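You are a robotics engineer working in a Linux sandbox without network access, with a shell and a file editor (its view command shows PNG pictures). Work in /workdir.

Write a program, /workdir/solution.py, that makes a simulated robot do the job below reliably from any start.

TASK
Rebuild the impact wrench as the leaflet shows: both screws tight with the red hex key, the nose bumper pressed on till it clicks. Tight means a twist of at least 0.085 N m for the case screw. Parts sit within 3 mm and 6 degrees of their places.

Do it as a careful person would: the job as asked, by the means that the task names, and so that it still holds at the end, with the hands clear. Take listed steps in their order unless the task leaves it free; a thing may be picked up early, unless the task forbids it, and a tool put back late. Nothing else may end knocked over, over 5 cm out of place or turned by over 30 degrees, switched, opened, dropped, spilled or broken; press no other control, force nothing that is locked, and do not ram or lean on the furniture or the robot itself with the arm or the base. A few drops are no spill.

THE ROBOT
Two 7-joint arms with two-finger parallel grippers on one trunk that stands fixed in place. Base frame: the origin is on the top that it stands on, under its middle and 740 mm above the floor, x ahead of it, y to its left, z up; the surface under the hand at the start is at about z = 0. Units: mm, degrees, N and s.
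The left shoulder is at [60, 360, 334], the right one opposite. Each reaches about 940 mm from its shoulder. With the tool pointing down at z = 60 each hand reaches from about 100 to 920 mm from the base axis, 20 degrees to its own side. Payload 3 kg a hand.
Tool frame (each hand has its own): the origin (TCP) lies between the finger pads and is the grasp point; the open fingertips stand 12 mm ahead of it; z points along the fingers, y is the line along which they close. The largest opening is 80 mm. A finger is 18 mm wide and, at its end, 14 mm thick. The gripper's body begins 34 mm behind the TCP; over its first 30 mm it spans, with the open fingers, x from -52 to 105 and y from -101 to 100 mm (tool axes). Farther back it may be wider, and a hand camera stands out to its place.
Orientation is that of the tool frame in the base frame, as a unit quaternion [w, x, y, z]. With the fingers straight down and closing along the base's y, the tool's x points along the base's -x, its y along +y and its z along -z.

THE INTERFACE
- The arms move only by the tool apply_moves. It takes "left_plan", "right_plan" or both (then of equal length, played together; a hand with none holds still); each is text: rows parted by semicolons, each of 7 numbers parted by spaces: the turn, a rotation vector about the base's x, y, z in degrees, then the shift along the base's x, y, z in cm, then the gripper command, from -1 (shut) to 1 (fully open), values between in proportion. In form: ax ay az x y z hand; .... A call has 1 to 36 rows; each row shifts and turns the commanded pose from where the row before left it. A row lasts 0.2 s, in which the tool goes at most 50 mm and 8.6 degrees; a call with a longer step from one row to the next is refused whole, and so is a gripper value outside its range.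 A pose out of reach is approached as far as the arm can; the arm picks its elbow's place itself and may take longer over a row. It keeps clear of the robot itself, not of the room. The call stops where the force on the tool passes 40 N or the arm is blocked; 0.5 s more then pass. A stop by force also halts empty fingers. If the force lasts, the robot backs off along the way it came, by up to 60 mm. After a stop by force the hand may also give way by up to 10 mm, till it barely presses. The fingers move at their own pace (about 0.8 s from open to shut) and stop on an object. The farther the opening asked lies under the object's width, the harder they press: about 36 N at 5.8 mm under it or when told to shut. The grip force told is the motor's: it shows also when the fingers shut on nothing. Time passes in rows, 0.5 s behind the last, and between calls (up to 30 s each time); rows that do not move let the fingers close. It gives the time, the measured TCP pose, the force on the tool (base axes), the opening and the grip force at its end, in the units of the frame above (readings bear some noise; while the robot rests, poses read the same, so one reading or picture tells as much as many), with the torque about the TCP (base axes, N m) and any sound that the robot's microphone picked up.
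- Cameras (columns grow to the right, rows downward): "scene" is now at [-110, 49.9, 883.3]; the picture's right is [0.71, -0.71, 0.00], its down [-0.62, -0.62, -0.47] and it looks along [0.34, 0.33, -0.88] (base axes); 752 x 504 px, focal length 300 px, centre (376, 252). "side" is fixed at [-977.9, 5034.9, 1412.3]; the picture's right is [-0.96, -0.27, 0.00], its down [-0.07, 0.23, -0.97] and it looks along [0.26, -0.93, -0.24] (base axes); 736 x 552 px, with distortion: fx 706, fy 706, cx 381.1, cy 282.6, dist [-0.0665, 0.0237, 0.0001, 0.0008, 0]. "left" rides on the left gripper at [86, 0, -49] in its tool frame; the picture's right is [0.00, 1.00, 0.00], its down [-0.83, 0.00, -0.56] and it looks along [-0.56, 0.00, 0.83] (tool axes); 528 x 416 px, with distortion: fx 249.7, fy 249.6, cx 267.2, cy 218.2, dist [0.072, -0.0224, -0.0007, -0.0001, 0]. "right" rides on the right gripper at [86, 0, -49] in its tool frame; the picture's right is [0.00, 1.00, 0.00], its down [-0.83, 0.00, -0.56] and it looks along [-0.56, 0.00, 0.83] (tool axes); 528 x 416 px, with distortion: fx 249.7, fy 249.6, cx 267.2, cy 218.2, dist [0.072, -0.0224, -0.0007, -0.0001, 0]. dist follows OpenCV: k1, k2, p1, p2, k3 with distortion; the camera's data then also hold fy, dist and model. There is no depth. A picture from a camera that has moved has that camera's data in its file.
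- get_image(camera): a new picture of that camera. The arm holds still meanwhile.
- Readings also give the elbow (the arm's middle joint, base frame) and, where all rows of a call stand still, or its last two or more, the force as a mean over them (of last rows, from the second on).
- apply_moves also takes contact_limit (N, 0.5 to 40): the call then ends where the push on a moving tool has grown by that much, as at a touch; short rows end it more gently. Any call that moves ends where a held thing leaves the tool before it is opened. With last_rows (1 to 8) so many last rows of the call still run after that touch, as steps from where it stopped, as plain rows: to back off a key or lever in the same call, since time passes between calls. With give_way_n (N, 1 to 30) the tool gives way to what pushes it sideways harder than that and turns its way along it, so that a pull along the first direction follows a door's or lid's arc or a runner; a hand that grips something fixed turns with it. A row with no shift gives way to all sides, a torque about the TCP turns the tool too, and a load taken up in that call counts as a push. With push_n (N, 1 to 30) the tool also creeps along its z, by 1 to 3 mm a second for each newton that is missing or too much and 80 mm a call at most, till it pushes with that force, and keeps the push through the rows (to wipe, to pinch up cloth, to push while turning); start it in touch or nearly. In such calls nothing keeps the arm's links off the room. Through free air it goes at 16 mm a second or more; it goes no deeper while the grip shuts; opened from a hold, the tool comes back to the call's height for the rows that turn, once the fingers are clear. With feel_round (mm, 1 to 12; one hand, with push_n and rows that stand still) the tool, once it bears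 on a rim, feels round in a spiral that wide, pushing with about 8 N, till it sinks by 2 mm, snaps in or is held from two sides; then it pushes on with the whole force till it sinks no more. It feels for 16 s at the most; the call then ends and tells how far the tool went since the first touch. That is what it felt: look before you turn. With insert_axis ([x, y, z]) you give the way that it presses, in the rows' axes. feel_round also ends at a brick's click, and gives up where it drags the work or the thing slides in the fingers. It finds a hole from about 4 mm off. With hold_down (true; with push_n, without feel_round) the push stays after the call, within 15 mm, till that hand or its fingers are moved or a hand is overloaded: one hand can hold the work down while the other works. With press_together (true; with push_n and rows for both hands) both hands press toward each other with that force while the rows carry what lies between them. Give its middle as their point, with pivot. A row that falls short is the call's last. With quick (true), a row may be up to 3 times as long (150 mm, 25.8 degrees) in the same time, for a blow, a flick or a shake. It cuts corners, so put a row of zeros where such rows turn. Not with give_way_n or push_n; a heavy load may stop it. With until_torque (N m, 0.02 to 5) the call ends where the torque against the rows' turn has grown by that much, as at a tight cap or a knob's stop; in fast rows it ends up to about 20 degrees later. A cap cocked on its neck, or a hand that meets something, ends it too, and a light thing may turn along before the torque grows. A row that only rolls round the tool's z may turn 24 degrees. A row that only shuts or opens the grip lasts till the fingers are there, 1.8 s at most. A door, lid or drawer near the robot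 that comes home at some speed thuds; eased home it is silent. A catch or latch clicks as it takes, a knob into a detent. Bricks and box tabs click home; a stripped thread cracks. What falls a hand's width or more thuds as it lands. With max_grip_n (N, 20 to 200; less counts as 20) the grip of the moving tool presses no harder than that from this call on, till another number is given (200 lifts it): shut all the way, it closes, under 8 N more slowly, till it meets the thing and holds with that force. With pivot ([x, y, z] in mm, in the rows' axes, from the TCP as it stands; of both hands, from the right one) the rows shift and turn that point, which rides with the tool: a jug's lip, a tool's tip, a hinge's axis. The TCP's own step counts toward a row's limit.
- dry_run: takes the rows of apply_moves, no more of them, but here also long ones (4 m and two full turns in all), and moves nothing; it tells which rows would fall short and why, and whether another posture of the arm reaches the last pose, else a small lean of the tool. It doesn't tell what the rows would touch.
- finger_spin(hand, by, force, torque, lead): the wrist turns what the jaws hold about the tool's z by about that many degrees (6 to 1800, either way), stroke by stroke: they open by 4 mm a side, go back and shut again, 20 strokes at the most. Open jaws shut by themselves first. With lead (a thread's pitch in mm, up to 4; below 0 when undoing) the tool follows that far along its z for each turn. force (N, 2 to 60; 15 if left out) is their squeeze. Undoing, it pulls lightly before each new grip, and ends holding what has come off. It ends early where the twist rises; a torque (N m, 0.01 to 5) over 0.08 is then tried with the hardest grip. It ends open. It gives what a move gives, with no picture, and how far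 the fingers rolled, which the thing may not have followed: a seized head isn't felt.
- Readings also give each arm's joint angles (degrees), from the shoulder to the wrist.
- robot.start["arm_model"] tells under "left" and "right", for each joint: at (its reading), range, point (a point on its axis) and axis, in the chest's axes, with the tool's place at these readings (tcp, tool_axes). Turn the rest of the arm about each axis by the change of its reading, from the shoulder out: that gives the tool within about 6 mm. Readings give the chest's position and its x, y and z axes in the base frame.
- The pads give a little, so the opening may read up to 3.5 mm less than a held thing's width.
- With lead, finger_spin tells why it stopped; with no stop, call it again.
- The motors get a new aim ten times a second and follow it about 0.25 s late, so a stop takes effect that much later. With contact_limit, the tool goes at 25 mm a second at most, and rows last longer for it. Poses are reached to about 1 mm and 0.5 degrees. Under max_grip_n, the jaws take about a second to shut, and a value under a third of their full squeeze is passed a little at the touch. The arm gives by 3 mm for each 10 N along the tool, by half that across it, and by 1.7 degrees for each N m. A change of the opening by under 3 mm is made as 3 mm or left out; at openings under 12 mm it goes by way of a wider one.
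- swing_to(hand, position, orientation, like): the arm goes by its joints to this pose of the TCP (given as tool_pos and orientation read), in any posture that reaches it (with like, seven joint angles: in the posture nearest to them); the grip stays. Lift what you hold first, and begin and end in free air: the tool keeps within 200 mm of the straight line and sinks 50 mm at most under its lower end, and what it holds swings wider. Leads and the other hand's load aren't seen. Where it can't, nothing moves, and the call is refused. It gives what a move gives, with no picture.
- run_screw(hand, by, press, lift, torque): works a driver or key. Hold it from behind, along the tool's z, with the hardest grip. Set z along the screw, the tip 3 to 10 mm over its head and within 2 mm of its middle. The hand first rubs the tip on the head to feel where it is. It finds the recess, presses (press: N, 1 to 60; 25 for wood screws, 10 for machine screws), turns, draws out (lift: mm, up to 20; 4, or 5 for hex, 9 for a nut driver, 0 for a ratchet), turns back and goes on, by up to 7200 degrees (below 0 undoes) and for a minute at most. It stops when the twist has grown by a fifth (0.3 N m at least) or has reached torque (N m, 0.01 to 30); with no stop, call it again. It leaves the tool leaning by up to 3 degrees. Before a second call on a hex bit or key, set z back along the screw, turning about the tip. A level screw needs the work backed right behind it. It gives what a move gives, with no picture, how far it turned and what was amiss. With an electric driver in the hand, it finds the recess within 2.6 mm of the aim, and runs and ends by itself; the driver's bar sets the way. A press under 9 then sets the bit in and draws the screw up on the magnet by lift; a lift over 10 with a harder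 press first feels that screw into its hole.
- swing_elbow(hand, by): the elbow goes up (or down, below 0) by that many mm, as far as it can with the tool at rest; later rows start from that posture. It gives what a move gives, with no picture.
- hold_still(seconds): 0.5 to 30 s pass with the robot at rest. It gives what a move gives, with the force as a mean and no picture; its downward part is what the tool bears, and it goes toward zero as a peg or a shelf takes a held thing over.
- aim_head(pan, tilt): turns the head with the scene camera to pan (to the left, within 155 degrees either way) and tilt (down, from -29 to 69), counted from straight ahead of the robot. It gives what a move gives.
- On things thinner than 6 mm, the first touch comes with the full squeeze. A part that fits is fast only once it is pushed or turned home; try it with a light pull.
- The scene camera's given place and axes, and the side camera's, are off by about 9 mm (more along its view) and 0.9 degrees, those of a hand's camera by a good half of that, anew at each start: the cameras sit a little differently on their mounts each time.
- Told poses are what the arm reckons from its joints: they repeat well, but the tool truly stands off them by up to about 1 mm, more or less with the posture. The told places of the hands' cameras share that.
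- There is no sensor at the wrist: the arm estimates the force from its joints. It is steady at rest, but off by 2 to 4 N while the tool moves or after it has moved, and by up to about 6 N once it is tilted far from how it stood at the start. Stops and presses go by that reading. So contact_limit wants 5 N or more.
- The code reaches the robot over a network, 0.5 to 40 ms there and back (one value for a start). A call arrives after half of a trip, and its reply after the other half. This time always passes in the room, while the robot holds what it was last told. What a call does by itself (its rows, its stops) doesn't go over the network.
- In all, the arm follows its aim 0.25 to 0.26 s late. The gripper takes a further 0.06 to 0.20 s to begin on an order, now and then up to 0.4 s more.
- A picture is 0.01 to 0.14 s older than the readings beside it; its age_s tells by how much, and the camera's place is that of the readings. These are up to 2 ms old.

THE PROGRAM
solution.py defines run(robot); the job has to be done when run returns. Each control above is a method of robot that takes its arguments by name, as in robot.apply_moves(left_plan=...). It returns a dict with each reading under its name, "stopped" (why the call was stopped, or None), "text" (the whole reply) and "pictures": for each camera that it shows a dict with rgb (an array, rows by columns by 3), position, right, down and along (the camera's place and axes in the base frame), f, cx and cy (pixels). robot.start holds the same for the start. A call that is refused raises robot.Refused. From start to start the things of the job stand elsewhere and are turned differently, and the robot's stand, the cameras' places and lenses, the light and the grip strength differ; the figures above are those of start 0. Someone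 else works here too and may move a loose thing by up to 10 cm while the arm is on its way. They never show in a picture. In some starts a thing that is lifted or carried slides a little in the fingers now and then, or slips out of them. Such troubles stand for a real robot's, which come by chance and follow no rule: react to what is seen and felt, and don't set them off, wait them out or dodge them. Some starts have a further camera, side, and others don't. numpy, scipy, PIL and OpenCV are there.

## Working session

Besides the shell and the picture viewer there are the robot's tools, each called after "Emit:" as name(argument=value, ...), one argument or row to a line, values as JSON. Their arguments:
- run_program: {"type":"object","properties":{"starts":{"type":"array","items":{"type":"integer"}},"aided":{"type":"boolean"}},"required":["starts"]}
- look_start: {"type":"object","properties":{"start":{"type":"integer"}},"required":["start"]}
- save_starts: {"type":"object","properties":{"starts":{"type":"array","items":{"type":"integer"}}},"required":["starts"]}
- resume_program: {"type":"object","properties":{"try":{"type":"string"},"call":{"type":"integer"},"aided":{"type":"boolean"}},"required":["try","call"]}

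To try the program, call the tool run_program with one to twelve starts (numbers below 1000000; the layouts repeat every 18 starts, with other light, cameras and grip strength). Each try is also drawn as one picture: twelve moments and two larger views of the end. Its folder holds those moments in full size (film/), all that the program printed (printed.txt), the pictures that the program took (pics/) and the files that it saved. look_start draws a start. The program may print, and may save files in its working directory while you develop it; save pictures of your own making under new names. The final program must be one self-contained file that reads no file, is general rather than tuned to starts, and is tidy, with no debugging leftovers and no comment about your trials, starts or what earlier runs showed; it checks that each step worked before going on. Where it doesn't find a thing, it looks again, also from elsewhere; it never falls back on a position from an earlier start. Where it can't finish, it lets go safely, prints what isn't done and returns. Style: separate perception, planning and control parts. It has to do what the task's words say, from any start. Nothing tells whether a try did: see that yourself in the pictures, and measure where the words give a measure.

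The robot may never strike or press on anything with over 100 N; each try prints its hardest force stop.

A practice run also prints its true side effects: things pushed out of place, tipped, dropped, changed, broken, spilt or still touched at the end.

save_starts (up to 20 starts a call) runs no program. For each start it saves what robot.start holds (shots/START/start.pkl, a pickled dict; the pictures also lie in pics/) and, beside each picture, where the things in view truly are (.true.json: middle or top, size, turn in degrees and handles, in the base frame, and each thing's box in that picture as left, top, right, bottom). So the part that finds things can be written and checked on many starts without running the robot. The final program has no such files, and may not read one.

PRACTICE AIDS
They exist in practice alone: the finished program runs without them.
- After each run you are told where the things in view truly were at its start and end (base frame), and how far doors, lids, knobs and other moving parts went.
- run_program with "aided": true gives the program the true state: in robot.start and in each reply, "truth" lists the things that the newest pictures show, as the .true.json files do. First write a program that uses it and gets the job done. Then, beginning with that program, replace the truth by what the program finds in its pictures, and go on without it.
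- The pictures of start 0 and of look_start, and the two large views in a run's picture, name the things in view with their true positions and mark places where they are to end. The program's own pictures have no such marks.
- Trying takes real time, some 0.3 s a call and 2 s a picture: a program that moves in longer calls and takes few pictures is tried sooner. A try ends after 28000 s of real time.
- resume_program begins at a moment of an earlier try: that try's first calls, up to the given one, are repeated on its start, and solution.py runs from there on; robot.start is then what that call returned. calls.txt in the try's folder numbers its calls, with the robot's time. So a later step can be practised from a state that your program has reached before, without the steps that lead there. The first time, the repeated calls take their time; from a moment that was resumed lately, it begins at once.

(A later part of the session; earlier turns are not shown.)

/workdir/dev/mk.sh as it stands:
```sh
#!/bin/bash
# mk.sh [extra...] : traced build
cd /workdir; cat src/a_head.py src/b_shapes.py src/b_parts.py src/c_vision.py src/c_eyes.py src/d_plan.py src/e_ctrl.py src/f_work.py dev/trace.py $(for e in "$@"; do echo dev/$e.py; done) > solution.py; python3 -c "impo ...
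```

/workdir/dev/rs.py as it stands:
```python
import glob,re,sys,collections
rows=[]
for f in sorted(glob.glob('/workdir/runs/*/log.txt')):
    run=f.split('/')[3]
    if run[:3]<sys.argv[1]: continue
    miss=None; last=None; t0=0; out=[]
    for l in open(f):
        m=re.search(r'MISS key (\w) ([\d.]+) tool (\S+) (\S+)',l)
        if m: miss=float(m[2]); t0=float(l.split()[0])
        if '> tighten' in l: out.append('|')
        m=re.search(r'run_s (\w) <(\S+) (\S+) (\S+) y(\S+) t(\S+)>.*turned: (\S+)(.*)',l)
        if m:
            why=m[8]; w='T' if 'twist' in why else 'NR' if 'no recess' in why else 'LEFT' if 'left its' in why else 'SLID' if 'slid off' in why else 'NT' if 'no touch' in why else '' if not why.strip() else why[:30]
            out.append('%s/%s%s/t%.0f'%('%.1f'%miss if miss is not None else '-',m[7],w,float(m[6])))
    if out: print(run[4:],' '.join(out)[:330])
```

```bash
cd /workdir && cat src/f_work.py; cat dev/trace.py
```

```text
class Mover:
    """Moves the arms through the air, and takes things and puts them down."""

    def __init__(self, robot):
        self.link = Link(robot)
        self.hands = {side: Hand(self.link, side) for side in OTHER}
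        self.bench = Bench()
        self.planner = Planner(self.hands, self.bench)
        self.eyes = Eyes(self.link, self.bench)

    def travel(self, hand, joints, tool=None):
        other = self.hands[OTHER[hand.side]]
        load = load_of(hand.load.kind, hand.load.grip) if hand.load else ()
        room, body = self.bench.room(), other.planner.body(other.joints)
        way = (hand.planner.way(hand.joints, joints, [Bench.COVER, room], body, load, 120)
               or hand.planner.way(hand.joints, joints, [room], body, load))
        if way is None:
            raise Trouble(f"the {hand.side} arm has no free way")
        for stop in way[:-1]:
            hand.swing(stop)
        hand.swing(way[-1], tool)

    def park(self, hand, joints=ArmPlanner.PARKS[0]):
        if np.abs(hand.joints - joints).max() > 10:
            self.travel(hand, joints)

    def go(self, reach):
        self.park(self.hands[OTHER[reach.side]], reach.park)
        self.travel(self.hands[reach.side], reach.joints, reach.hover)

    def rise(self, hand, height):
        """Go up till the fingers, or what they hold, are at that height, or as far as the arm can."""
        lowest = hand.held_pose[2, 3] if hand.load else hand.pose[2, 3] - FINGERTIP
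        targets = [raised(hand.pose, share * (height - lowest)) for share in (1, 0.7, 0.4, 0.2)]
        for target in targets if height > lowest + 5 else []:
            if hand.can_glide(target):
                hand.glide(target)
                return

    def inspect(self, hand, thing):
        """Look at a loose thing from above, if the arm can. Whether it is still there."""
        for distance, slant in ((200, 10), (200, 30), (280, 20)):
            reach = self.planner.looking(hand.side, thing.pose[:3, 3], distance + thing.kind.height, slant)
            if reach:
                self.go(reach)
                return self.eyes.find(hand, thing, others=True)
        return True

    def grasp(self, thing, reach):
        """Try one grip. Whether the thing is now held; it is not if it was not where it was thought to be."""
        hand, kind = self.hands[reach.side], thing.kind
        grip = inverse(thing.pose) @ reach.tool
        camera_looks_flat = (reach.tool @ MOUNT)[2, 2] > -0.7
        if camera_looks_flat and not self.inspect(hand, thing):
            return False
        self.go(reach)
        hand.set_fingers(kind.opening)
        for close in (False, True):
            if close:
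                hand.glide(backed_off(thing.pose @ grip, kind.close_look))
            there = self.eyes.find(hand, thing, others=not close)
            tool = thing.pose @ grip
            if not there or self.planner.hand_cost([tool, backed_off(tool, 35)], kind.opening, self.bench.room(thing), 1.5) is None:
                self.rise(hand, 120)
                return False
        if not hand.can_glide(tool):
            self.rise(hand, 120)
            raise Trouble("the grip is out of reach")
        if not hand.glide(tool, step=5, contact_limit=8)["stopped"]:
            hand.settle(tool)
            hand.set_fingers(0)
            if -4.5 < hand.gap - kind.width < 2:
                self.bench.things.remove(thing)
                hand.hold(thing)
                hand.glide(raised(hand.pose, kind.sunk + 5), step=10)
                self.rise(hand, max(120, self.bench.height_at(thing.pose) + 15))
                return True
            hand.set_fingers(kind.opening)
        hand.glide(backed_off(tool, kind.close_look))
        self.rise(hand, 120)
        raise Trouble(f"the fingers did not get round the {kind.name}")

    def take(self, thing, seat=None):
        """Take a thing, if need be after getting it, or what is in the way, to a free place. Gives the hand."""
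        failed = []
        for _ in range(10):
            if thing not in self.bench.things:
                raise Gone(thing.kind, thing.pose)
            reach = self.planner.taking(thing, seat, failed)
            if reach is None:
                self.make_room(thing, seat, failed)
                continue
            try:
                if self.grasp(thing, reach):
                    return self.hands[reach.side]
            except Trouble:
                failed.append(reach)
        raise Trouble(f"could not take the {thing.kind.name}")

    def make_room(self, thing, seat, failed):
        """Move a thing that cannot be taken for its seat, or else what is in the way of that, to a free place."""
        if seat and thing.kind not in (WASHER, SCREW) and self.planner.taking(thing, None, failed):
            return self.set_down(self.take(thing), seat)
        blocker = self.planner.blocker(thing, failed)
        if blocker is None:
            raise Trouble(f"there is no room for the hand round the {thing.kind.name}")
        self.set_down(self.take(blocker))

    def bring(self, hand, seat):
        """Carry the held thing to above its seat. Gives the pose that it is to have there."""
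        failed = []
        for _ in range(5):
            reach = self.planner.placing(hand.side, hand.load.thing, hand.load.grip, seat, failed)
            if reach is None:
                break
            try:
                self.go(reach)
                if hand.can_glide(reach.tool):
                    return reach.tool @ inverse(hand.load.grip)
            except Trouble:
                pass
            failed.append(reach)
        raise Trouble(f"could not bring the {hand.load.kind.name} to its place")

    def line_up(self, hand, seat):
        """Hold the thing just over its seat, going by what the camera sees. Gives the tool's pose at the seat."""
        for _ in range(3):
            goal, grip = self.bring(hand, seat), hand.load.grip
            target = self.eyes.aim(hand, goal, seat.landmark)
            if length(turn_between(grip, hand.load.grip)) < 5:
                hand.glide(raised(target, seat.entry + 5), step=10)
                target = self.eyes.aim(hand, goal, seat.landmark)
            if length(turn_between(grip, hand.load.grip)) < 5:
                hand.glide(raised(target, seat.entry + 3))
                hand.settle(raised(target, seat.entry + 3))
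                return target
            self.rise(hand, seat.pose[2, 3] + seat.top + 20)
        raise Trouble(f"the {hand.load.kind.name} keeps turning in the fingers")

    def draw_out(self, hand, seat):
        """Lift the held thing clear of its seat. A long one may have been levered round: look at it on the way up."""
        hand.glide(raised(hand.pose, max(0, seat.pose[2, 3] + seat.entry + 6 - hand.held_pose[2, 3])), step=6)
        views = []
        for _ in range(3 if hand.load.kind in (SCREW, KEY) else 0):
            self.rise(hand, hand.held_pose[2, 3] + 25)
            views.append(self.eyes.look(hand))
        if views:
            self.eyes.refind_grip(views, hand)
        self.rise(hand, seat.pose[2, 3] + seat.top + 10)

    def is_home(self, hand, depth):
        """Whether the held thing has gone down to a depth. It may have slid in the fingers on the way."""
        if hand.held_pose[2, 3] - depth > 3.5:
            self.eyes.correct_grip(self.eyes.look(hand), hand)
        return hand.held_pose[2, 3] - depth < 3.5

    def insert(self, hand, seat):
        """Lower the held thing into its seat, slowly where it may touch. Gives its pose there."""
        depth = seat.pose[2, 3]
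        for _ in range(3):
            mouth = target = self.line_up(hand, seat)
            if seat.ends:
                miss = min(moved(self.bench.plate, seat.ends) - (mouth @ inverse(hand.load.grip))[:3, 3], key=length)
                target = shifted(mouth, miss * min(1, 4 / length(miss)))
            hand.glide(raised(mouth, max(seat.entry - 4, 4)), raised(target, 4), raised(target, -3),
                       step=(1.3, 2.5, 1.0), contact_limit=6)
            if hand.held_pose[2, 3] - depth > 2:
                hand.play(np.zeros((5, 6)), push_n=7, insert_axis=[0, 0, -1])
            if not self.is_home(hand, depth):
                hand.play(np.zeros((3, 6)), push_n=10, feel_round=3, insert_axis=[0, 0, -1])
            if self.is_home(hand, depth):
                return standing((*hand.held_pose[:2, 3], depth), yaw_of(hand.held_pose))
            self.draw_out(hand, seat)
        raise Trouble(f"the {hand.load.kind.name} does not go in")

    def let_go(self, hand, where):
        """Open the fingers and lift them clear. Gives the thing that they held."""
        thing, hand.load = hand.load.thing, None
        thing.pose = where
        hand.set_fingers(thing.kind.release)
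        hand.glide(raised(hand.pose, 15), step=8)
        self.rise(hand, max(125, self.bench.height_at(where) + 25, where[2, 3] + thing.kind.height + 25))
        return thing

    def put(self, hand, seat):
        """Leave the held thing loose at a place on the bench or in its holder."""
        thing = self.let_go(hand, self.insert(hand, seat))
        self.bench.things.append(thing)
        if not self.eyes.find(hand, thing):
            raise Gone(thing.kind, thing.pose)

    def set_down(self, hand, then=None):
        seat = self.planner.spare_seat(hand, then)
        if seat is None:
            raise Trouble(f"there is no free place for the {hand.load.kind.name}")
        self.put(hand, seat)

    def lay_down(self, hand):
        """Lower the held thing, however it lies in the fingers, till it meets a free place of the bench."""
        kind = hand.load.kind
        for seat in self.planner.free_places(hand.side, hand.load.thing):
            reach = self.planner.hovering(hand.side, raised(seat.pose, kind.height + 40))
            if reach:
                self.go(reach)
                hand.glide(raised(reach.tool, FINGERTIP - reach.tool[2, 3]), step=3, contact_limit=6)
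                self.let_go(hand, seat.pose)
                raise Gone(kind, seat.pose)

    def put_back(self):
        """Leave what the hands hold where it was taken from, or else on the bench."""
        for hand in self.hands.values():
            try:
                if hand.load:
                    self.put(hand, home_of(hand.load.thing))
            except Trouble:
                if hand.load:
                    self.lay_down(hand)


class Worker(Mover):
    """Does the steps of the job."""

    SPOTS = [("left", 400, 400), ("left", 390, 100), ("left", 190, -60), ("left", 270, -330),
             ("right", 400, -280), ("right", 380, -20), ("right", 180, 150), ("right", 280, 400)]
    TWIST = 0.15

    def __init__(self, robot):
        super().__init__(robot)
        self.key_home = KEY_HOME

    def views_of(self, spots, slant=0):
        """Pictures of places on the bench, from high above."""
        views = []
        for side, x, y in spots:
            hand, reach = self.hands[side], self.planner.looking(side, (x, y, 0), 340, slant)
            if reach:
                self.go(reach)
                if hand.gap < 70:
                    hand.set_fingers(80)
                views.append(self.eyes.look(hand))
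        return views

    def calibrate(self, hand):
        """Picture the plate from three sides, turning only the last joint, to true the hand's camera."""
        for height in (110, 135):
            reach = self.planner.hovering(hand.side, raised(self.bench.plate, height))
            if reach:
                self.park(self.hands[OTHER[hand.side]], reach.park)
                views = []
                for roll in sorted((-160, -45, 75), reverse=hand.joints[6] > -45):
                    self.travel(hand, np.r_[reach.joints[:6], roll])
                    views.append(self.eyes.look(hand))
                if self.eyes.true_camera(views):
                    return
        raise Trouble(f"the {hand.side} camera does not show the motor's plate well")

    def survey(self):
        """Learn how the cameras sit and where all things are."""
        views = self.views_of(self.SPOTS)
        for camera in self.eyes.cameras.values():
            self.eyes.place_camera([view for view in views if view.source is camera])
        if not self.eyes.find_fixtures(views):
            views += self.views_of(self.SPOTS, slant=20)
            if not self.eyes.find_fixtures(views):
                raise Trouble("the jig, the rack or the leaflet is not to be seen")
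        for side in ("right", "left"):
            self.calibrate(self.hands[side])
        self.eyes.take_stock(views)
        self.search()
        rack_yaw = yaw_of(self.bench.fixtures[RACK])
        for washer in self.bench.loose(WASHER):
            self.bench.fixtures[STAND] = standing((*washer.pose[:2, 3], 0), rack_yaw)
        for key in self.bench.loose(KEY):
            self.key_home = replace(KEY_HOME, pose=standing(KEY_HOLE, yaw_of(key.pose) - rack_yaw))

    def search(self, place=None):
        """Look for the parts that are missing: round the place where one was last, then all over the bench."""
        rounds = [(self.SPOTS, 0), (self.SPOTS, 20)]
        if place is not None:
            x, y = place[:2, 3]
            rounds.insert(0, ([("left" if y > 0 else "right", x, y)], 0))
        for spots, slant in rounds:
            if self.bench.missing():
                self.eyes.take_stock(self.views_of(spots, slant))

    def fetch(self, kind, seat):
        """Have a part of a kind in a grip that suits a seat. Gives the hand."""
        for hand in self.hands.values():
            if hand.load and hand.load.kind is kind and self.planner.can_place(hand, seat):
                return hand
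        self.put_back()
        if not self.bench.loose(kind):
            self.search()
        if not self.bench.loose(kind):
            raise Trouble(f"the {kind.name} is not to be seen")
        return self.take(min(self.bench.loose(kind), key=lambda thing: apart(thing.pose, seat.pose)), seat)

    def confirm(self, hand, kind, where):
        """Look, from several sides if need be, whether a part sits at a pose. If so, gives it as a fitted thing."""
        seen = self.eyes.seated(hand, kind, where)
        for bearing in (90, 210):
            reach = seen is None and self.planner.looking(hand.side, where[:3, 3], kind.height + 190, 30,
                                                          yaw_of(hand.pose) + bearing + np.array([0, -30, 30]))
            if reach:
                self.go(reach)
                seen = self.eyes.seated(hand, kind, where)
        if seen is None:
            return None
        self.bench.things.append(Thing(kind, seen, fitted=True))
        return self.bench.things[-1]

    def leave_seated(self, hand, seat, where):
        """Let go of a part in its seat, and make sure that it sits there. Gives the part."""
        kind = self.let_go(hand, where).kind
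        thing = self.confirm(hand, kind, raised(where, -seat.drop))
        if thing is None:
            raise Gone(kind, where)
        return thing

    def fit(self, kind, seat):
        """Put a part in its seat, unless it has got there by itself. If it sits askew, put it in once more."""
        seat = self.bench.resolve(seat)
        hand = self.hands["left" if seat.pose[1, 3] > 0 else "right"]
        thing = kind in self.bench.missing() and self.confirm(hand, kind, raised(seat.pose, -seat.drop))
        for _ in range(2):
            if thing and seat.admits(thing.pose):
                return
            if thing:
                thing.fitted = False
            hand = self.fetch(kind, seat)
            thing = self.leave_seated(hand, seat, self.insert(hand, seat))

    def tighten(self, seat):
        """Turn a screw in with the key till the twist rises with the head down on the case."""
        seat = self.bench.resolve(seat)
        for _ in range(16):
            hand = self.fetch(KEY, seat)
            self.line_up(hand, seat)
            reply = hand.call("run_screw", hand=hand.side, by=4000, press=10, lift=5, torque=self.TWIST)
            end = hand.pose
            hand.glide(backed_off(end, 10), step=4)
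            self.draw_out(hand, seat)
            tip = end @ inverse(hand.load.grip)
            if "twist" in (reply["stopped"] or "") and 6 < seat.pose[2, 3] - tip[2, 3] < 17 and apart(tip, seat.pose) < 8:
                return
        raise Trouble("a screw does not come tight")

    def return_key(self):
        seat = self.bench.resolve(self.key_home)
        if not any(apart(key.pose, seat.pose) < 10 for key in self.bench.loose(KEY)):
            self.put(self.fetch(KEY, seat), seat)

    def press_bumper(self):
        """Press the bumper over the nose, harder each time, till it clicks."""
        seat = self.bench.resolve(NOSE)
        hand = self.fetch(BUMPER, seat)
        for limit in (6, 34, 38):
            target = self.line_up(hand, seat)
            self.link.sounds.clear()
            hand.glide(raised(target, -3 - limit / 3), step=1.2, contact_limit=limit)
            for force in (16, 22, 29):
                if not self.link.clicked:
                    hand.play(np.zeros((8, 6)), push_n=force)
            if self.link.clicked:
                return self.leave_seated(hand, seat, target @ inverse(hand.load.grip))
            hand.glide(raised(target, seat.top + 10), step=10)
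        raise Trouble("the nose bumper does not click on")

    def persist(self, step):
        """Do a step. After a mishap, put things in order and do it again."""
        mishap = None
        for _ in range(6):
            try:
                if isinstance(mishap, Gone):
                    for hand in self.hands.values():
                        self.rise(hand, 130)
                    self.search(mishap.place)
                elif mishap:
                    self.put_back()
                return step()
            except (Gone, Trouble) as error:
                mishap = error
        raise Trouble(str(mishap))

    def withdraw(self):
        """Let go of what is still held, and lift the hands clear."""
        for move in (self.put_back, *(partial(self.rise, hand, 330) for hand in self.hands.values())):
            try:
                move()
            except (Gone, Trouble) as error:
                print(f"While leaving: {error}")

    def steps(self):
        """The job, as words and what does them."""
        return [("find the parts", self.survey),
                *((f"fit a {kind.name}", partial(self.fit, kind, seat)) for kind, seat in ASSEMBLY),
                *(("tighten a case screw", partial(self.tighten, seat)) for seat in SCREW_HEADS),
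                ("put the key back", self.return_key),
                ("press the nose bumper on", self.press_bumper)]


def run(robot):
    worker = Worker(robot)
    steps = worker.steps()
    try:
        while steps:
            worker.persist(steps[0][1])
            steps.pop(0)
    except Trouble as trouble:
        print(f"Stopped because {trouble}. Not done: {'; '.join(words for words, _ in steps)}.")
    worker.withdraw()

# ---- development only: logging
import pickle,time,functools
np.set_printoptions(precision=1,suppress=True,linewidth=170)
LOG=open('log.txt','w'); STATE=dict(n=0,tag='',depth=0,t=0)
def log(*a): print('%6.1f'%STATE['t'],'  '*STATE['depth'],*a,file=LOG,flush=True)
def brief(x):
    if isinstance(x,np.ndarray) and x.shape==(4,4): return '<%.1f %.1f %.1f y%.1f t%.1f>'%(*x[:3,3],yaw_of(x),min(tilt_of(x),180-tilt_of(x)))
    if isinstance(x,Thing): return x.kind.name.split()[-1]+brief(x.pose)
    if isinstance(x,Kind): return x.name
    if isinstance(x,Hand): return x.side
    if isinstance(x,Reach): return 'Reach(%s %s hover%.0f c%.0f q%s)'%(x.side,brief(x.tool),length(x.hover[:3,3]-x.tool[:3,3]),x.cost,x.joints.round())
    if isinstance(x,Seat): return 'seat'+brief(x.pose)
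    if isinstance(x,Shape): return 'shape'
    if isinstance(x,dict): return 'reply'
    if isinstance(x,(list,tuple)): return '['+' '.join(map(brief,x))+']'
    if isinstance(x,float): return '%.2f'%x
    return str(x)[:90]
def traced(cls,*names):
    for name in names:
        def wrap(f,name=name):
            def g(self,*a,**k):
                log('>',name,*map(brief,a)); STATE['depth']+=1; old=STATE['tag']; STATE['tag']=name+''.join('_'+x.kind.name.split()[-1] for x in [(y.load and y.load.thing) if isinstance(y,Hand) else y for y in a] if isinstance(x,Thing))[:12]
                try: r=f(self,*a,**k)
                except Exception as e: log('!!',name,repr(e)); raise
                finally: STATE['depth']-=1; STATE['tag']=old
                if r is not None: log('<',name,brief(r))
                return r
            return g
        if hasattr(cls,name): setattr(cls,name,wrap(getattr(cls,name)))
_call=Link.call
def call(self,name,**k):
    STATE['n']+=1
    try: r=_call(self,name,**k)
    except Exception as e: log('#%d'%STATE['n'],name,'REFUSED',str(e)[:300]); raise
    R=self.readings; STATE['t']=R['time']
    side=k.get('hand') or ('left' if 'left_plan' in k else 'right' if 'right_plan' in k else None)
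    if name=='get_image':
        d={a:b for a,b in R.items() if a not in('pictures',)}; d['pic']=r['pictures'][k['camera']]; d['cam']=k['camera']; d.update(STATE.get('extra',lambda:{})())
        pickle.dump(d,open('%04d_%s.pkl'%(STATE['n'],STATE['tag']),'wb'))
    elif name=='dry_run':
        if 'short' in r['text']: log('#%d dry'%STATE['n'],r['text'][:260].replace('\n',' | '))
    elif side:
        rest=[l for l in r['text'].split('\n') if not l.startswith(('chest','head','left_','right_','time','left m','right m','left j','right j'))]
        w,x,y,z=R[side+'_orientation']; T=pose(R[side+'_tool_pos'],Rotation.from_quat([x,y,z,w]).as_rotvec(degrees=True))
        log('#%d'%STATE['n'],name[:5],side[0],brief(T),'F',np.array(R[side+'_contact_force']),'gap',R[side+'_finger_gap'],{a:b for a,b in k.items() if a not in('hand','left_plan','right_plan','position','orientation','like','insert_axis')} or '',
            'dq%.0f'%np.abs(np.array(k['like'])-R[side+'_joint angles']).max() if 'like' in k else '',' | '.join(rest).replace('the force on the tool changed by as much as was asked','TOUCH').split('; the commanded pose')[0][:500])
    return r
Link.call=call
traced(Mover,'take','grasp','make_room','set_down','bring','insert','let_go','draw_out','put','lay_down')
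traced(Worker,'fit','tighten','return_key','survey','calibrate','search','press_bumper')
traced(Eyes,'find','aim','seated')
KINDS={k.name:k for k in COUNTS}
def truth_of(kind,where):
    T=[t for t in STATE['link'].readings.get('truth',[]) if t['name']==kind.name]
    if not T: return ''
    c=moved(where,(0,0,kind.height/2)); t=min(T,key=lambda t:length(c-t['centre']))
    return 'err%s yaw%.0f tilt%.0f'%(c-t['centre'],wrapped(yaw_of(where)-t['yaw'],180)*bool(kind.period),t['tilt'])
def wrapf(name,after):
    f=globals()[name]
    def g(*a,**k):
        r=f(*a,**k); after(r,*a,**k); return r
    globals()[name]=g
def wrapm(cls,name,after):
    f=getattr(cls,name)
    def g(*a,**k):
        r=f(*a,**k); after(r,*a,**k); return r
    setattr(cls,name,g)
NAMES={k.shape:k for k in COUNTS}
def _m(r,view,shape,guess,*a,**k):
    if not STATE.get('quiet'): log('measure',NAMES[shape].name if shape in NAMES else 'fixture','m%.2f'%r[1],np.roll(way_between(guess,r[0]),3),truth_of(NAMES[shape],r[0]) if shape in NAMES else brief(r[0]))
wrapf('measure',_m)
wrapm(Eyes,'correct_grip',lambda f,e,view,hand:log('grip m%.2f'%f.match,f.values,truth_of(hand.load.kind,view.tool@inverse(hand.load.grip))))
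wrapm(Eyes,'refind_grip',lambda f,e,views,hand:log('REGRIP m%.2f'%f.match,f.values,truth_of(hand.load.kind,views[-1].tool@inverse(hand.load.grip))))
wrapm(Eyes,'true_camera',lambda r,e,views:log('camera',r,views[0].source.offset,brief(e.bench.plate)))
_stock=Eyes.take_stock
def stock(self,*a):
    old=list(self.bench.things); STATE['quiet']=True; _stock(self,*a); STATE['quiet']=False
    for t in old:
        if t not in self.bench.things: log('STOCK -',brief(t))
    for t in self.bench.things:
        if t not in old: log('STOCK +',brief(t),truth_of(t.kind,t.pose) if old else '')
Eyes.take_stock=stock
_init=Worker.__init__
def init(w,robot):
    _init(w,robot); STATE['link']=w.link; STATE['w']=w
    STATE['extra']=lambda:dict(things=[(t.kind.name,t.pose.copy(),t.fitted) for t in w.bench.things],held={s:(h.load.kind.name,h.load.grip.copy(),h.load.thing.pose.copy()) for s,h in w.hands.items() if h.load},
        fixtures={n:w.bench.fixtures[globals()[n]] for n in ('JIG','RACK','LEAFLET','STAND') if globals()[n] in w.bench.fixtures},cams={s:(c.offset.copy(),c.wood) for s,c in w.eyes.cameras.items()})
Worker.__init__=init
for _c in (Trouble,Gone):
    def _i(self,*a,_o=_c.__init__): _o(self,*a); print('t%.0f #%d'%(STATE['t'],STATE['n']),type(self).__name__,self)
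    _c.__init__=_i

def true_thing(kind,where):
    T=[t for t in STATE['link'].readings.get('truth',[]) if t['name']==kind.name]
    c=moved(where,(0,0,kind.height/2))
    return min(T,key=lambda t:length(c-t['centre'])) if T else None
def _lined(target,w,hand,seat,*_):
    kind=hand.load.kind; t=true_thing(kind,hand.held_pose); v=STATE.get('view'); y0=STATE.get('y0')
    if t and seat.landmark and seat.base is not RACK and y0 is not None:
        err=moved(v.tool@inverse(hand.load.grip),(0,0,kind.height/2))-t['centre']; goal=target@inverse(hand.load.grip)
        spots=[np.array((285,y0,0))+d for d in ([PIN_RADIUS*heading(a) for a in PIN_BEARINGS] if kind is GEAR else [(0,41,0),(0,-41,0)] if kind in(SCREW,KEY) else [(0,0,0)])]
        miss=min(((goal[:3,3]-err-s)[:2] for s in spots),key=length); R=target[:2,:2]
        log('MISS',kind.name.split()[-1],hand.side[0],'%.2f'%length(miss),'tool %.2f %.2f'%tuple(R.T@miss),'grip %.2f %.2f'%tuple(R.T@-err[:2]),'tilt %.1f'%t['tilt'])
wrapm(Mover,'line_up',_lined)
def _looked(v,e,hand):
    STATE['view']=v
    for t in STATE['link'].readings.get('truth',[]):
        if t['name']=='thrust washer' and 'y0' not in STATE: STATE['y0']=round((t['centre'][1]+125)/50)*50
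wrapm(Eyes,'look',_looked)
```

```bash
cd /workdir && bash dev/mk.sh && ls dev && df -h /workdir | tail -1 && du -sh runs
```

```text
bundle.py
cal2.pkl
crop.py
d_plan_old.py
depth.py
det10.pkl
dims.py
e1.py
e10.py
e11.py
e12.py
e13.py
e14.py
e15.py
e16.py
e2.py
e3.py
e4.py
e5.py
e6.py
e7.py
e8.py
e9.py
ed.py
kin0.py
lg.sh
lib0.py
mk.sh
mont.py
mounts.pkl
off.py
padcal.pkl
pre.py
rs.py
show.py
slides.py
slips.py
src_v1
src_v2
src_v3
stub.py
t10.py
t11.py
t12.py
t13.py
t14.py
t15.py
t16.py
t17.py
t18.py
t19.py
t20.py
t21.py
t22.py
t23.py
t24.py
t25.py
t26.py
t27.py
t28.py
t29.py
t3.py
t30.py
t31.py
t32.py
t33.py
t34.py
t35.py
t36.py
t37.py
t4.py
t40.py
t41.py
t42.py
t43.py
t44.py
t45.py
t46.py
t5.py
t6.py
t7.py
t8.py
t9.py
t_kin.py
t_kin2.py
tr.py
trace.py
vis.py
vis2.py
x_aided.py
x_key.py
/dev/vda        252G  5.4G   76G   7% /
3.8G	runs
```

Emit:
run_program(
  starts=[54,55,57,59,61,62],
  aided=true,
)

```text
start 54: the program ran to its end; ended at 1059 s after 565 calls; force stops 0; side effects: none; picture: runs/033_start54/film.png
truly, at the start (base frame, mm): planet gear middle [369.0, 388.0, 5.0], turned -153.0 degrees; planet gear middle [140.0, 166.0, 5.0], turned -161.0 degrees; planet gear middle [236.0, 452.0, 5.0], turned -137.0 degrees; ring gear spindle middle [432.0, 508.0, 34.0], turned -16.0 degrees; spring seat middle [292.0, 497.0, 6.0], turned 2.0 degrees; hammer spring middle [356.0, 245.0, 11.0], turned -99.0 degrees; striking hammer middle [270.0, 278.0, 13.0], turned 108.0 degrees; square drive anvil middle [142.0, 467.0, 25.0], turned 94.0 degrees; thrust washer middle [290.0, 25.0, 14.0], turned -90.0 degrees; hammer case middle [382.0, 14.0, 46.0], turned -49.0 degrees; case screw middle [225.0, -35.0, 40.0], turned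 -90.0 degrees; nose bumper middle [327.0, -100.0, 6.0], turned 65.0 degrees; leaflet middle [609.0, 209.0, 133.0], turned -96.0 degrees; red hex key middle [225.0, -160.0, 62.0], turned 0.0 degrees
truly, at the end (base frame, mm): planet gear middle [278.0, 162.0, 75.0], turned 87.0 degrees; planet gear middle [298.0, 150.0, 75.0], turned 169.0 degrees; planet gear middle [279.0, 138.0, 75.0], turned 143.0 degrees; ring gear spindle middle [284.0, 150.0, 104.0], turned -152.0 degrees; spring seat middle [284.0, 151.0, 92.0], turned -87.0 degrees; hammer spring middle [283.0, 151.0, 100.0], turned 127.0 degrees; striking hammer middle [284.0, 150.0, 125.0], turned 91.0 degrees; square drive anvil middle [284.0, 150.0, 155.0], turned 90.0 degrees; thrust washer middle [284.0, 150.0, 140.0], turned -30.0 degrees; hammer case middle [285.0, 149.0, 116.0], turned -90.0 degrees; case screw middle [285.0, 109.0, 100.0], turned 92.0 degrees; case screw middle [285.0, 191.0, 100.0], turned 89.0 degrees; nose bumper middle [285.0, 149.0, 154.0], turned 109.0 degrees; red hex key middle [223.0, -160.0, 62.0], turned 1.0 degrees; leaflet middle [609.0, 209.0, 133.0], turned -96.0 degrees
t300 #161 Trouble the left arm cannot go that way: it found no way there; nothing moved
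t613 #390 Trouble the left arm has no free way

start 55: the program ran to its end; ended at 1450 s after 746 calls; force stops 0; side effects: none; picture: runs/033_start55/film.png
truly, at the start (base frame, mm): planet gear middle [342.0, 286.0, 5.0], turned -98.0 degrees; planet gear middle [319.0, 37.0, 5.0], turned -115.0 degrees; planet gear middle [466.0, 53.0, 5.0], turned -98.0 degrees; ring gear spindle middle [253.0, 35.0, 34.0], turned 1.0 degrees; spring seat middle [264.0, 209.0, 6.0], turned -27.0 degrees; hammer spring middle [167.0, 55.0, 11.0], turned 23.0 degrees; striking hammer middle [394.0, -225.0, 13.0], turned 168.0 degrees; square drive anvil middle [428.0, 115.0, 25.0], turned -31.0 degrees; thrust washer middle [290.0, -225.0, 14.0], turned -90.0 degrees; hammer case middle [117.0, -171.0, 46.0], turned 116.0 degrees; case screw middle [225.0, -335.0, 40.0], turned -90.0 degrees; nose bumper middle [376.0, -333.0, 6.0], turned -123.0 degrees; red hex key middle [225.0, -410.0, 62.0], turned 0.0 degrees; leaflet middle [669.0, -145.0, 133.0], turned -85.0 degrees
truly, at the end (base frame, mm): ring gear spindle middle [285.0, -100.0, 104.0], turned -28.0 degrees; spring seat middle [285.0, -99.0, 92.0], turned -12.0 degrees; hammer spring middle [285.0, -99.0, 100.0], turned 8.0 degrees; striking hammer middle [285.0, -100.0, 125.0], turned -90.0 degrees; square drive anvil middle [285.0, -100.0, 155.0], turned -91.0 degrees; hammer case middle [286.0, -100.0, 116.0], turned -90.0 degrees; case screw middle [285.0, -59.0, 100.0], turned -90.0 degrees; case screw middle [285.0, -141.0, 100.0], turned 104.0 degrees; nose bumper middle [286.0, -100.0, 154.0], turned 178.0 degrees; red hex key middle [224.0, -408.0, 62.0], turned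 0.0 degrees
t307 #238 Trouble the right arm cannot go that way: it found no way there; nothing moved
t307 #240 Trouble the right arm cannot go that way: it found no way there; nothing moved

start 57: the program ran to its end; ended at 1493 s after 693 calls; force stops 0; side effects: none; picture: runs/033_start57/film.png
truly, at the start (base frame, mm): planet gear middle [439.0, 302.0, 5.0], turned 36.0 degrees; planet gear middle [178.0, -97.0, 5.0], turned 59.0 degrees; planet gear middle [249.0, 314.0, 5.0], turned -80.0 degrees; ring gear spindle middle [277.0, 156.0, 34.0], turned -15.0 degrees; spring seat middle [455.0, 249.0, 6.0], turned -81.0 degrees; hammer spring middle [357.0, 87.0, 11.0], turned -61.0 degrees; striking hammer middle [128.0, 69.0, 13.0], turned 69.0 degrees; square drive anvil middle [383.0, 146.0, 25.0], turned -81.0 degrees; thrust washer middle [290.0, -125.0, 14.0], turned -90.0 degrees; hammer case middle [428.0, -174.0, 46.0], turned 30.0 degrees; case screw middle [225.0, -185.0, 40.0], turned -90.0 degrees; case screw middle [225.0, -235.0, 40.0], turned -90.0 degrees; nose bumper middle [380.0, -304.0, 6.0], turned 151.0 degrees; leaflet middle [639.0, 85.0, 133.0], turned -92.0 degrees
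truly, at the end (base frame, mm): planet gear middle [279.0, -12.0, 75.0], turned -39.0 degrees; planet gear middle [299.0, 0.0, 75.0], turned 86.0 degrees; planet gear middle [278.0, 11.0, 75.0], turned -170.0 degrees; ring gear spindle middle [285.0, 1.0, 104.0], turned -59.0 degrees; spring seat middle [285.0, 1.0, 92.0], turned -126.0 degrees; hammer spring middle [285.0, 0.0, 100.0], turned -76.0 degrees; striking hammer middle [285.0, 1.0, 125.0], turned -90.0 degrees; square drive anvil middle [285.0, 0.0, 155.0], turned -90.0 degrees; thrust washer middle [286.0, 1.0, 140.0], turned -31.0 degrees; hammer case middle [286.0, 0.0, 116.0], turned 90.0 degrees; case screw middle [285.0, 41.0, 100.0], turned -147.0 degrees; case screw middle [285.0, -41.0, 104.0], turned -112.0 degrees; nose bumper middle [286.0, 0.0, 154.0], turned 77.0 degrees; red hex key middle [224.0, -310.0, 62.0], turned 0.0 degrees; leaflet middle [639.0, 85.0, 133.0], turned -92.0 degrees
t87 #46 Gone the planet gear does not stay where it is meant to be
t92 #51 Gone the planet gear does not stay where it is meant to be
t171 #108 Gone the planet gear does not stay where it is meant to be
t339 #228 Gone the striking hammer does not stay where it is meant to be

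start 59: the program ran to its end; ended at 1581 s after 843 calls; force stops 4, the hardest at 170 N; side effects: none; picture: runs/033_start59/film.png
truly, at the start (base frame, mm): planet gear middle [347.0, -264.0, 5.0], turned -118.0 degrees; planet gear middle [230.0, 17.0, 5.0], turned -164.0 degrees; planet gear middle [322.0, 64.0, 5.0], turned -132.0 degrees; ring gear spindle middle [387.0, 24.0, 34.0], turned 171.0 degrees; spring seat middle [164.0, -22.0, 6.0], turned -73.0 degrees; hammer spring middle [171.0, 251.0, 11.0], turned 80.0 degrees; striking hammer middle [179.0, 139.0, 13.0], turned -146.0 degrees; square drive anvil middle [411.0, 96.0, 25.0], turned 143.0 degrees; thrust washer middle [290.0, -225.0, 14.0], turned -90.0 degrees; hammer case middle [419.0, -265.0, 46.0], turned 82.0 degrees; nose bumper middle [100.0, -226.0, 6.0], turned 10.0 degrees; red hex key middle [225.0, -410.0, 62.0], turned 0.0 degrees; leaflet middle [657.0, -159.0, 133.0], turned -96.0 degrees
truly, at the end (base frame, mm): planet gear middle [278.0, -112.0, 75.0], turned -38.0 degrees; planet gear middle [298.0, -100.0, 75.0], turned -133.0 degrees; ring gear spindle middle [285.0, -100.0, 104.0], turned 142.0 degrees; spring seat middle [285.0, -100.0, 92.0], turned 33.0 degrees; hammer spring middle [285.0, -100.0, 100.0], turned 82.0 degrees; striking hammer middle [286.0, -100.0, 125.0], turned -90.0 degrees; square drive anvil middle [285.0, -100.0, 155.0], turned 88.0 degrees; thrust washer middle [285.0, -101.0, 140.0], turned -46.0 degrees; hammer case middle [285.0, -101.0, 116.0], turned 90.0 degrees; case screw middle [285.0, -59.0, 100.0], turned -60.0 degrees; case screw middle [285.0, -141.0, 100.0], turned 107.0 degrees; nose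 bumper middle [285.0, -101.0, 154.0], turned -110.0 degrees; red hex key middle [224.0, -410.0, 62.0], turned 1.0 degrees; leaflet middle [657.0, -159.0, 133.0], turned -96.0 degrees
t251 #183 Trouble the grip is out of reach
t287 #214 Gone the striking hammer does not stay where it is meant to be
t1490 #773 Trouble the nose bumper does not click on
t1490 #773 Trouble could not bring the nose bumper to its place
t1491 #774 Trouble the left arm was stopped: stopped (left hand): the force on the tool passed its limit at 49 N (the readings are from after the stop); the commanded pose is now the measured one
t1491 #774 Trouble could not bring the nose bumper to its place
t1494 #776 Trouble the left arm was stopped: stopped (left hand): the force on the tool passed its limit at 170 N (the readings are from after the stop); the commanded pose is now the measured one
t1494 #776 Trouble could not bring the nose bumper to its place
t1503 #783 Gone the nose bumper does not stay where it is meant to be
t1527 #802 Gone the nose bumper does not stay where it is meant to be

start 61: the program ran to its end; ended at 1945 s after 816 calls; force stops 0; side effects: none; picture: runs/033_start61/film.png
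truly, at the start (base frame, mm): planet gear middle [333.0, 85.0, 5.0], turned -131.0 degrees; planet gear middle [296.0, 196.0, 5.0], turned -128.0 degrees; planet gear middle [212.0, 237.0, 5.0], turned -139.0 degrees; ring gear spindle middle [165.0, -89.0, 34.0], turned -102.0 degrees; spring seat middle [120.0, 70.0, 6.0], turned -105.0 degrees; hammer spring middle [533.0, 204.0, 11.0], turned 138.0 degrees; striking hammer middle [89.0, 198.0, 13.0], turned 148.0 degrees; square drive anvil middle [413.0, 236.0, 25.0], turned -128.0 degrees; thrust washer middle [290.0, -125.0, 14.0], turned -90.0 degrees; hammer case middle [428.0, -130.0, 46.0], turned -117.0 degrees; case screw middle [225.0, -185.0, 40.0], turned -90.0 degrees; case screw middle [225.0, -235.0, 40.0], turned -90.0 degrees; nose bumper middle [340.0, -304.0, 6.0], turned -8.0 degrees; leaflet middle [644.0, -57.0, 133.0], turned -88.0 degrees; red hex key middle [225.0, -310.0, 62.0], turned 0.0 degrees
truly, at the end (base frame, mm): planet gear middle [299.0, 0.0, 75.0], turned -41.0 degrees; planet gear middle [278.0, 12.0, 75.0], turned -67.0 degrees; planet gear middle [278.0, -12.0, 75.0], turned 116.0 degrees; ring gear spindle middle [285.0, 0.0, 104.0], turned -133.0 degrees; spring seat middle [285.0, 0.0, 92.0], turned -57.0 degrees; hammer spring middle [285.0, 0.0, 100.0], turned 123.0 degrees; striking hammer middle [286.0, 0.0, 125.0], turned 90.0 degrees; square drive anvil middle [285.0, 0.0, 155.0], turned -90.0 degrees; thrust washer middle [285.0, 0.0, 140.0], turned -90.0 degrees; hammer case middle [285.0, -1.0, 116.0], turned -90.0 degrees; case screw middle [285.0, 41.0, 100.0], turned -147.0 degrees; case screw middle [285.0, -41.0, 100.0], turned -168.0 degrees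; nose bumper middle [285.0, -1.0, 154.0], turned -82.0 degrees; red hex key middle [224.0, -309.0, 62.0], turned -1.0 degrees; leaflet middle [644.0, -57.0, 133.0], turned -88.0 degrees

start 62: the program ran to its end; ended at 1200 s after 591 calls; force stops 0; side effects: none; picture: runs/033_start62/film.png
truly, at the start (base frame, mm): planet gear middle [176.0, 58.0, 5.0], turned 53.0 degrees; planet gear middle [495.0, 120.0, 5.0], turned 45.0 degrees; planet gear middle [476.0, 302.0, 5.0], turned -18.0 degrees; ring gear spindle middle [186.0, 225.0, 34.0], turned -31.0 degrees; spring seat middle [264.0, 419.0, 6.0], turned 125.0 degrees; hammer spring middle [204.0, 332.0, 11.0], turned -144.0 degrees; striking hammer middle [379.0, 12.0, 13.0], turned -32.0 degrees; square drive anvil middle [185.0, 137.0, 25.0], turned 66.0 degrees; thrust washer middle [290.0, -25.0, 14.0], turned -90.0 degrees; hammer case middle [408.0, -295.0, 46.0], turned -101.0 degrees; case screw middle [225.0, -85.0, 40.0], turned -90.0 degrees; nose bumper middle [387.0, -74.0, 6.0], turned -161.0 degrees; leaflet middle [653.0, -22.0, 133.0], turned -98.0 degrees; red hex key middle [225.0, -210.0, 62.0], turned 0.0 degrees
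truly, at the end (base frame, mm): planet gear middle [299.0, 100.0, 75.0], turned -7.0 degrees; planet gear middle [278.0, 112.0, 75.0], turned 155.0 degrees; planet gear middle [278.0, 89.0, 75.0], turned -5.0 degrees; ring gear spindle middle [285.0, 101.0, 104.0], turned -31.0 degrees; spring seat middle [285.0, 101.0, 92.0], turned 176.0 degrees; hammer spring middle [284.0, 100.0, 100.0], turned 137.0 degrees; striking hammer middle [285.0, 101.0, 125.0], turned -90.0 degrees; square drive anvil middle [285.0, 101.0, 155.0], turned 89.0 degrees; thrust washer middle [285.0, 101.0, 140.0], turned 29.0 degrees; hammer case middle [284.0, 100.0, 116.0], turned -90.0 degrees; case screw middle [285.0, 141.0, 100.0], turned -65.0 degrees; case screw middle [285.0, 59.0, 100.0], turned 65.0 degrees; nose bumper middle [284.0, 100.0, 154.0], turned 169.0 degrees; red hex key middle [225.0, -208.0, 62.0], turned 0.0 degrees
```

```bash
cd /workdir && cat dev/lg.sh && python3 dev/rs.py 033 | cut -c1-200
```

```text
#!/bin/bash
# lg.sh run t0 t1 [width]
grep -v -e '> park' -e swing -e '> aim' -e '< aim' -e '> find' -e '< find' -e '< take' -e '< grasp' -e '> bring' -e '< bring' -e '> insert' -e '< insert' -e 'let_go' -e '> seated' -e '< seated' -e '> take' -e '!! take' -e '!! fit' /workdir/runs/$1*/log.txt | awk -v a=${2:-0} -v b=${3:-99999} '$1>=a && $1<=b' | sed -e "s/'contact_limit'/cl/; s/  */ /g; s/'push_n'/push/; s/'feel_round'/feel/; s/the [a-z]* tool went since the first touch/went/; s/stopped in row [0-9]* ([a-z]* hand)//; s/apply //; s/measure /M /; s/\.0\b//g; s/\. / /g; s/stops so far: [0-9]*, the hardest at [0-9]* N//; s/{'by.*15}//; s/^ //; s/^\([0-9]*\)\.[0-9]/\1/; s/-0\([] >]\)/0\1/g; s/\[ /[/g; s/: TOUCH/T/" | cut -c1-${4:-170}
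start54 | 1.2/341.0/t1 3.4/784.0/t1 4.0/333.0T/t1 | 1.2/664.0/t2 0.8/794.0/t3 1.2/254.0T/t3
start55 | 0.9/0.0NR/t1 1.4/41.0/t3 2.7/0.0SLID/t1 0.8/0.0NT/t2 0.8/679.0/t6 0.9/676.0/t5 1.5/218.0T/t10 | 0.1/0.0NT/t2 0.4/0.0NR/t1 0.5/393.0/t1 0.5/222.0/t3 1.5/534.0/t2 1.5/141.0/t2 2.9/460.0T/t2
start57 | 0.8/0.0NR/t1 1.3/0.0NR/t1 1.6/0.0SLID/t1 1.4/0.0NT/t2 1.0/754.0/t2 1.0/784.0/t2 1.4/5.0T/t3 | 1.7/263.0/t4 0.8/41.0/t4 1.8/0.0NR/t3 2.2/0.0NR/t2 2.0/0.0NR/t3 0.9/5.0T/t4
start59 | 1.4/787.0/t2 1.9/394.0/t3 1.2/474.0/t5 2.1/0.0NR/t5 0.6/0.0SLID/t6 2.4/41.0/t5 1.7/0.0T/t4 0.4/263.0T/t2 | 1.1/221.0/t2 1.1/444.0/t4 1.9/210.0/t4 0.3/393.0/t5 1.8/370.0T/t5
start61 | 1.2/0.0NR/t0 1.1/0.0NR/t0 1.6/0.0NR/t1 0.7/0.0NR/t1 1.2/50.0T/t0 1.5/171.0/t3 0.6/0.0NR/t1 0.5/0.0NR/t0 1.1/21.0/t3 0.1/221.0LEFT/t3 0.7/0.0NR/t2 0.6/291.0/t5 0.2/0.0NR/t3 1.4/342.0/t6 0.3/7
start62 | 0.7/235.0LEFT/t2 1.0/0.0NR/t1 1.0/221.0/t2 4.1/191.0/t2 0.9/471.0/t2 0.9/464.0T/t1 | 1.4/584.0/t1 0.5/481.0/t1 5.6/312.0/t0 5.3/5.0T/t1
```

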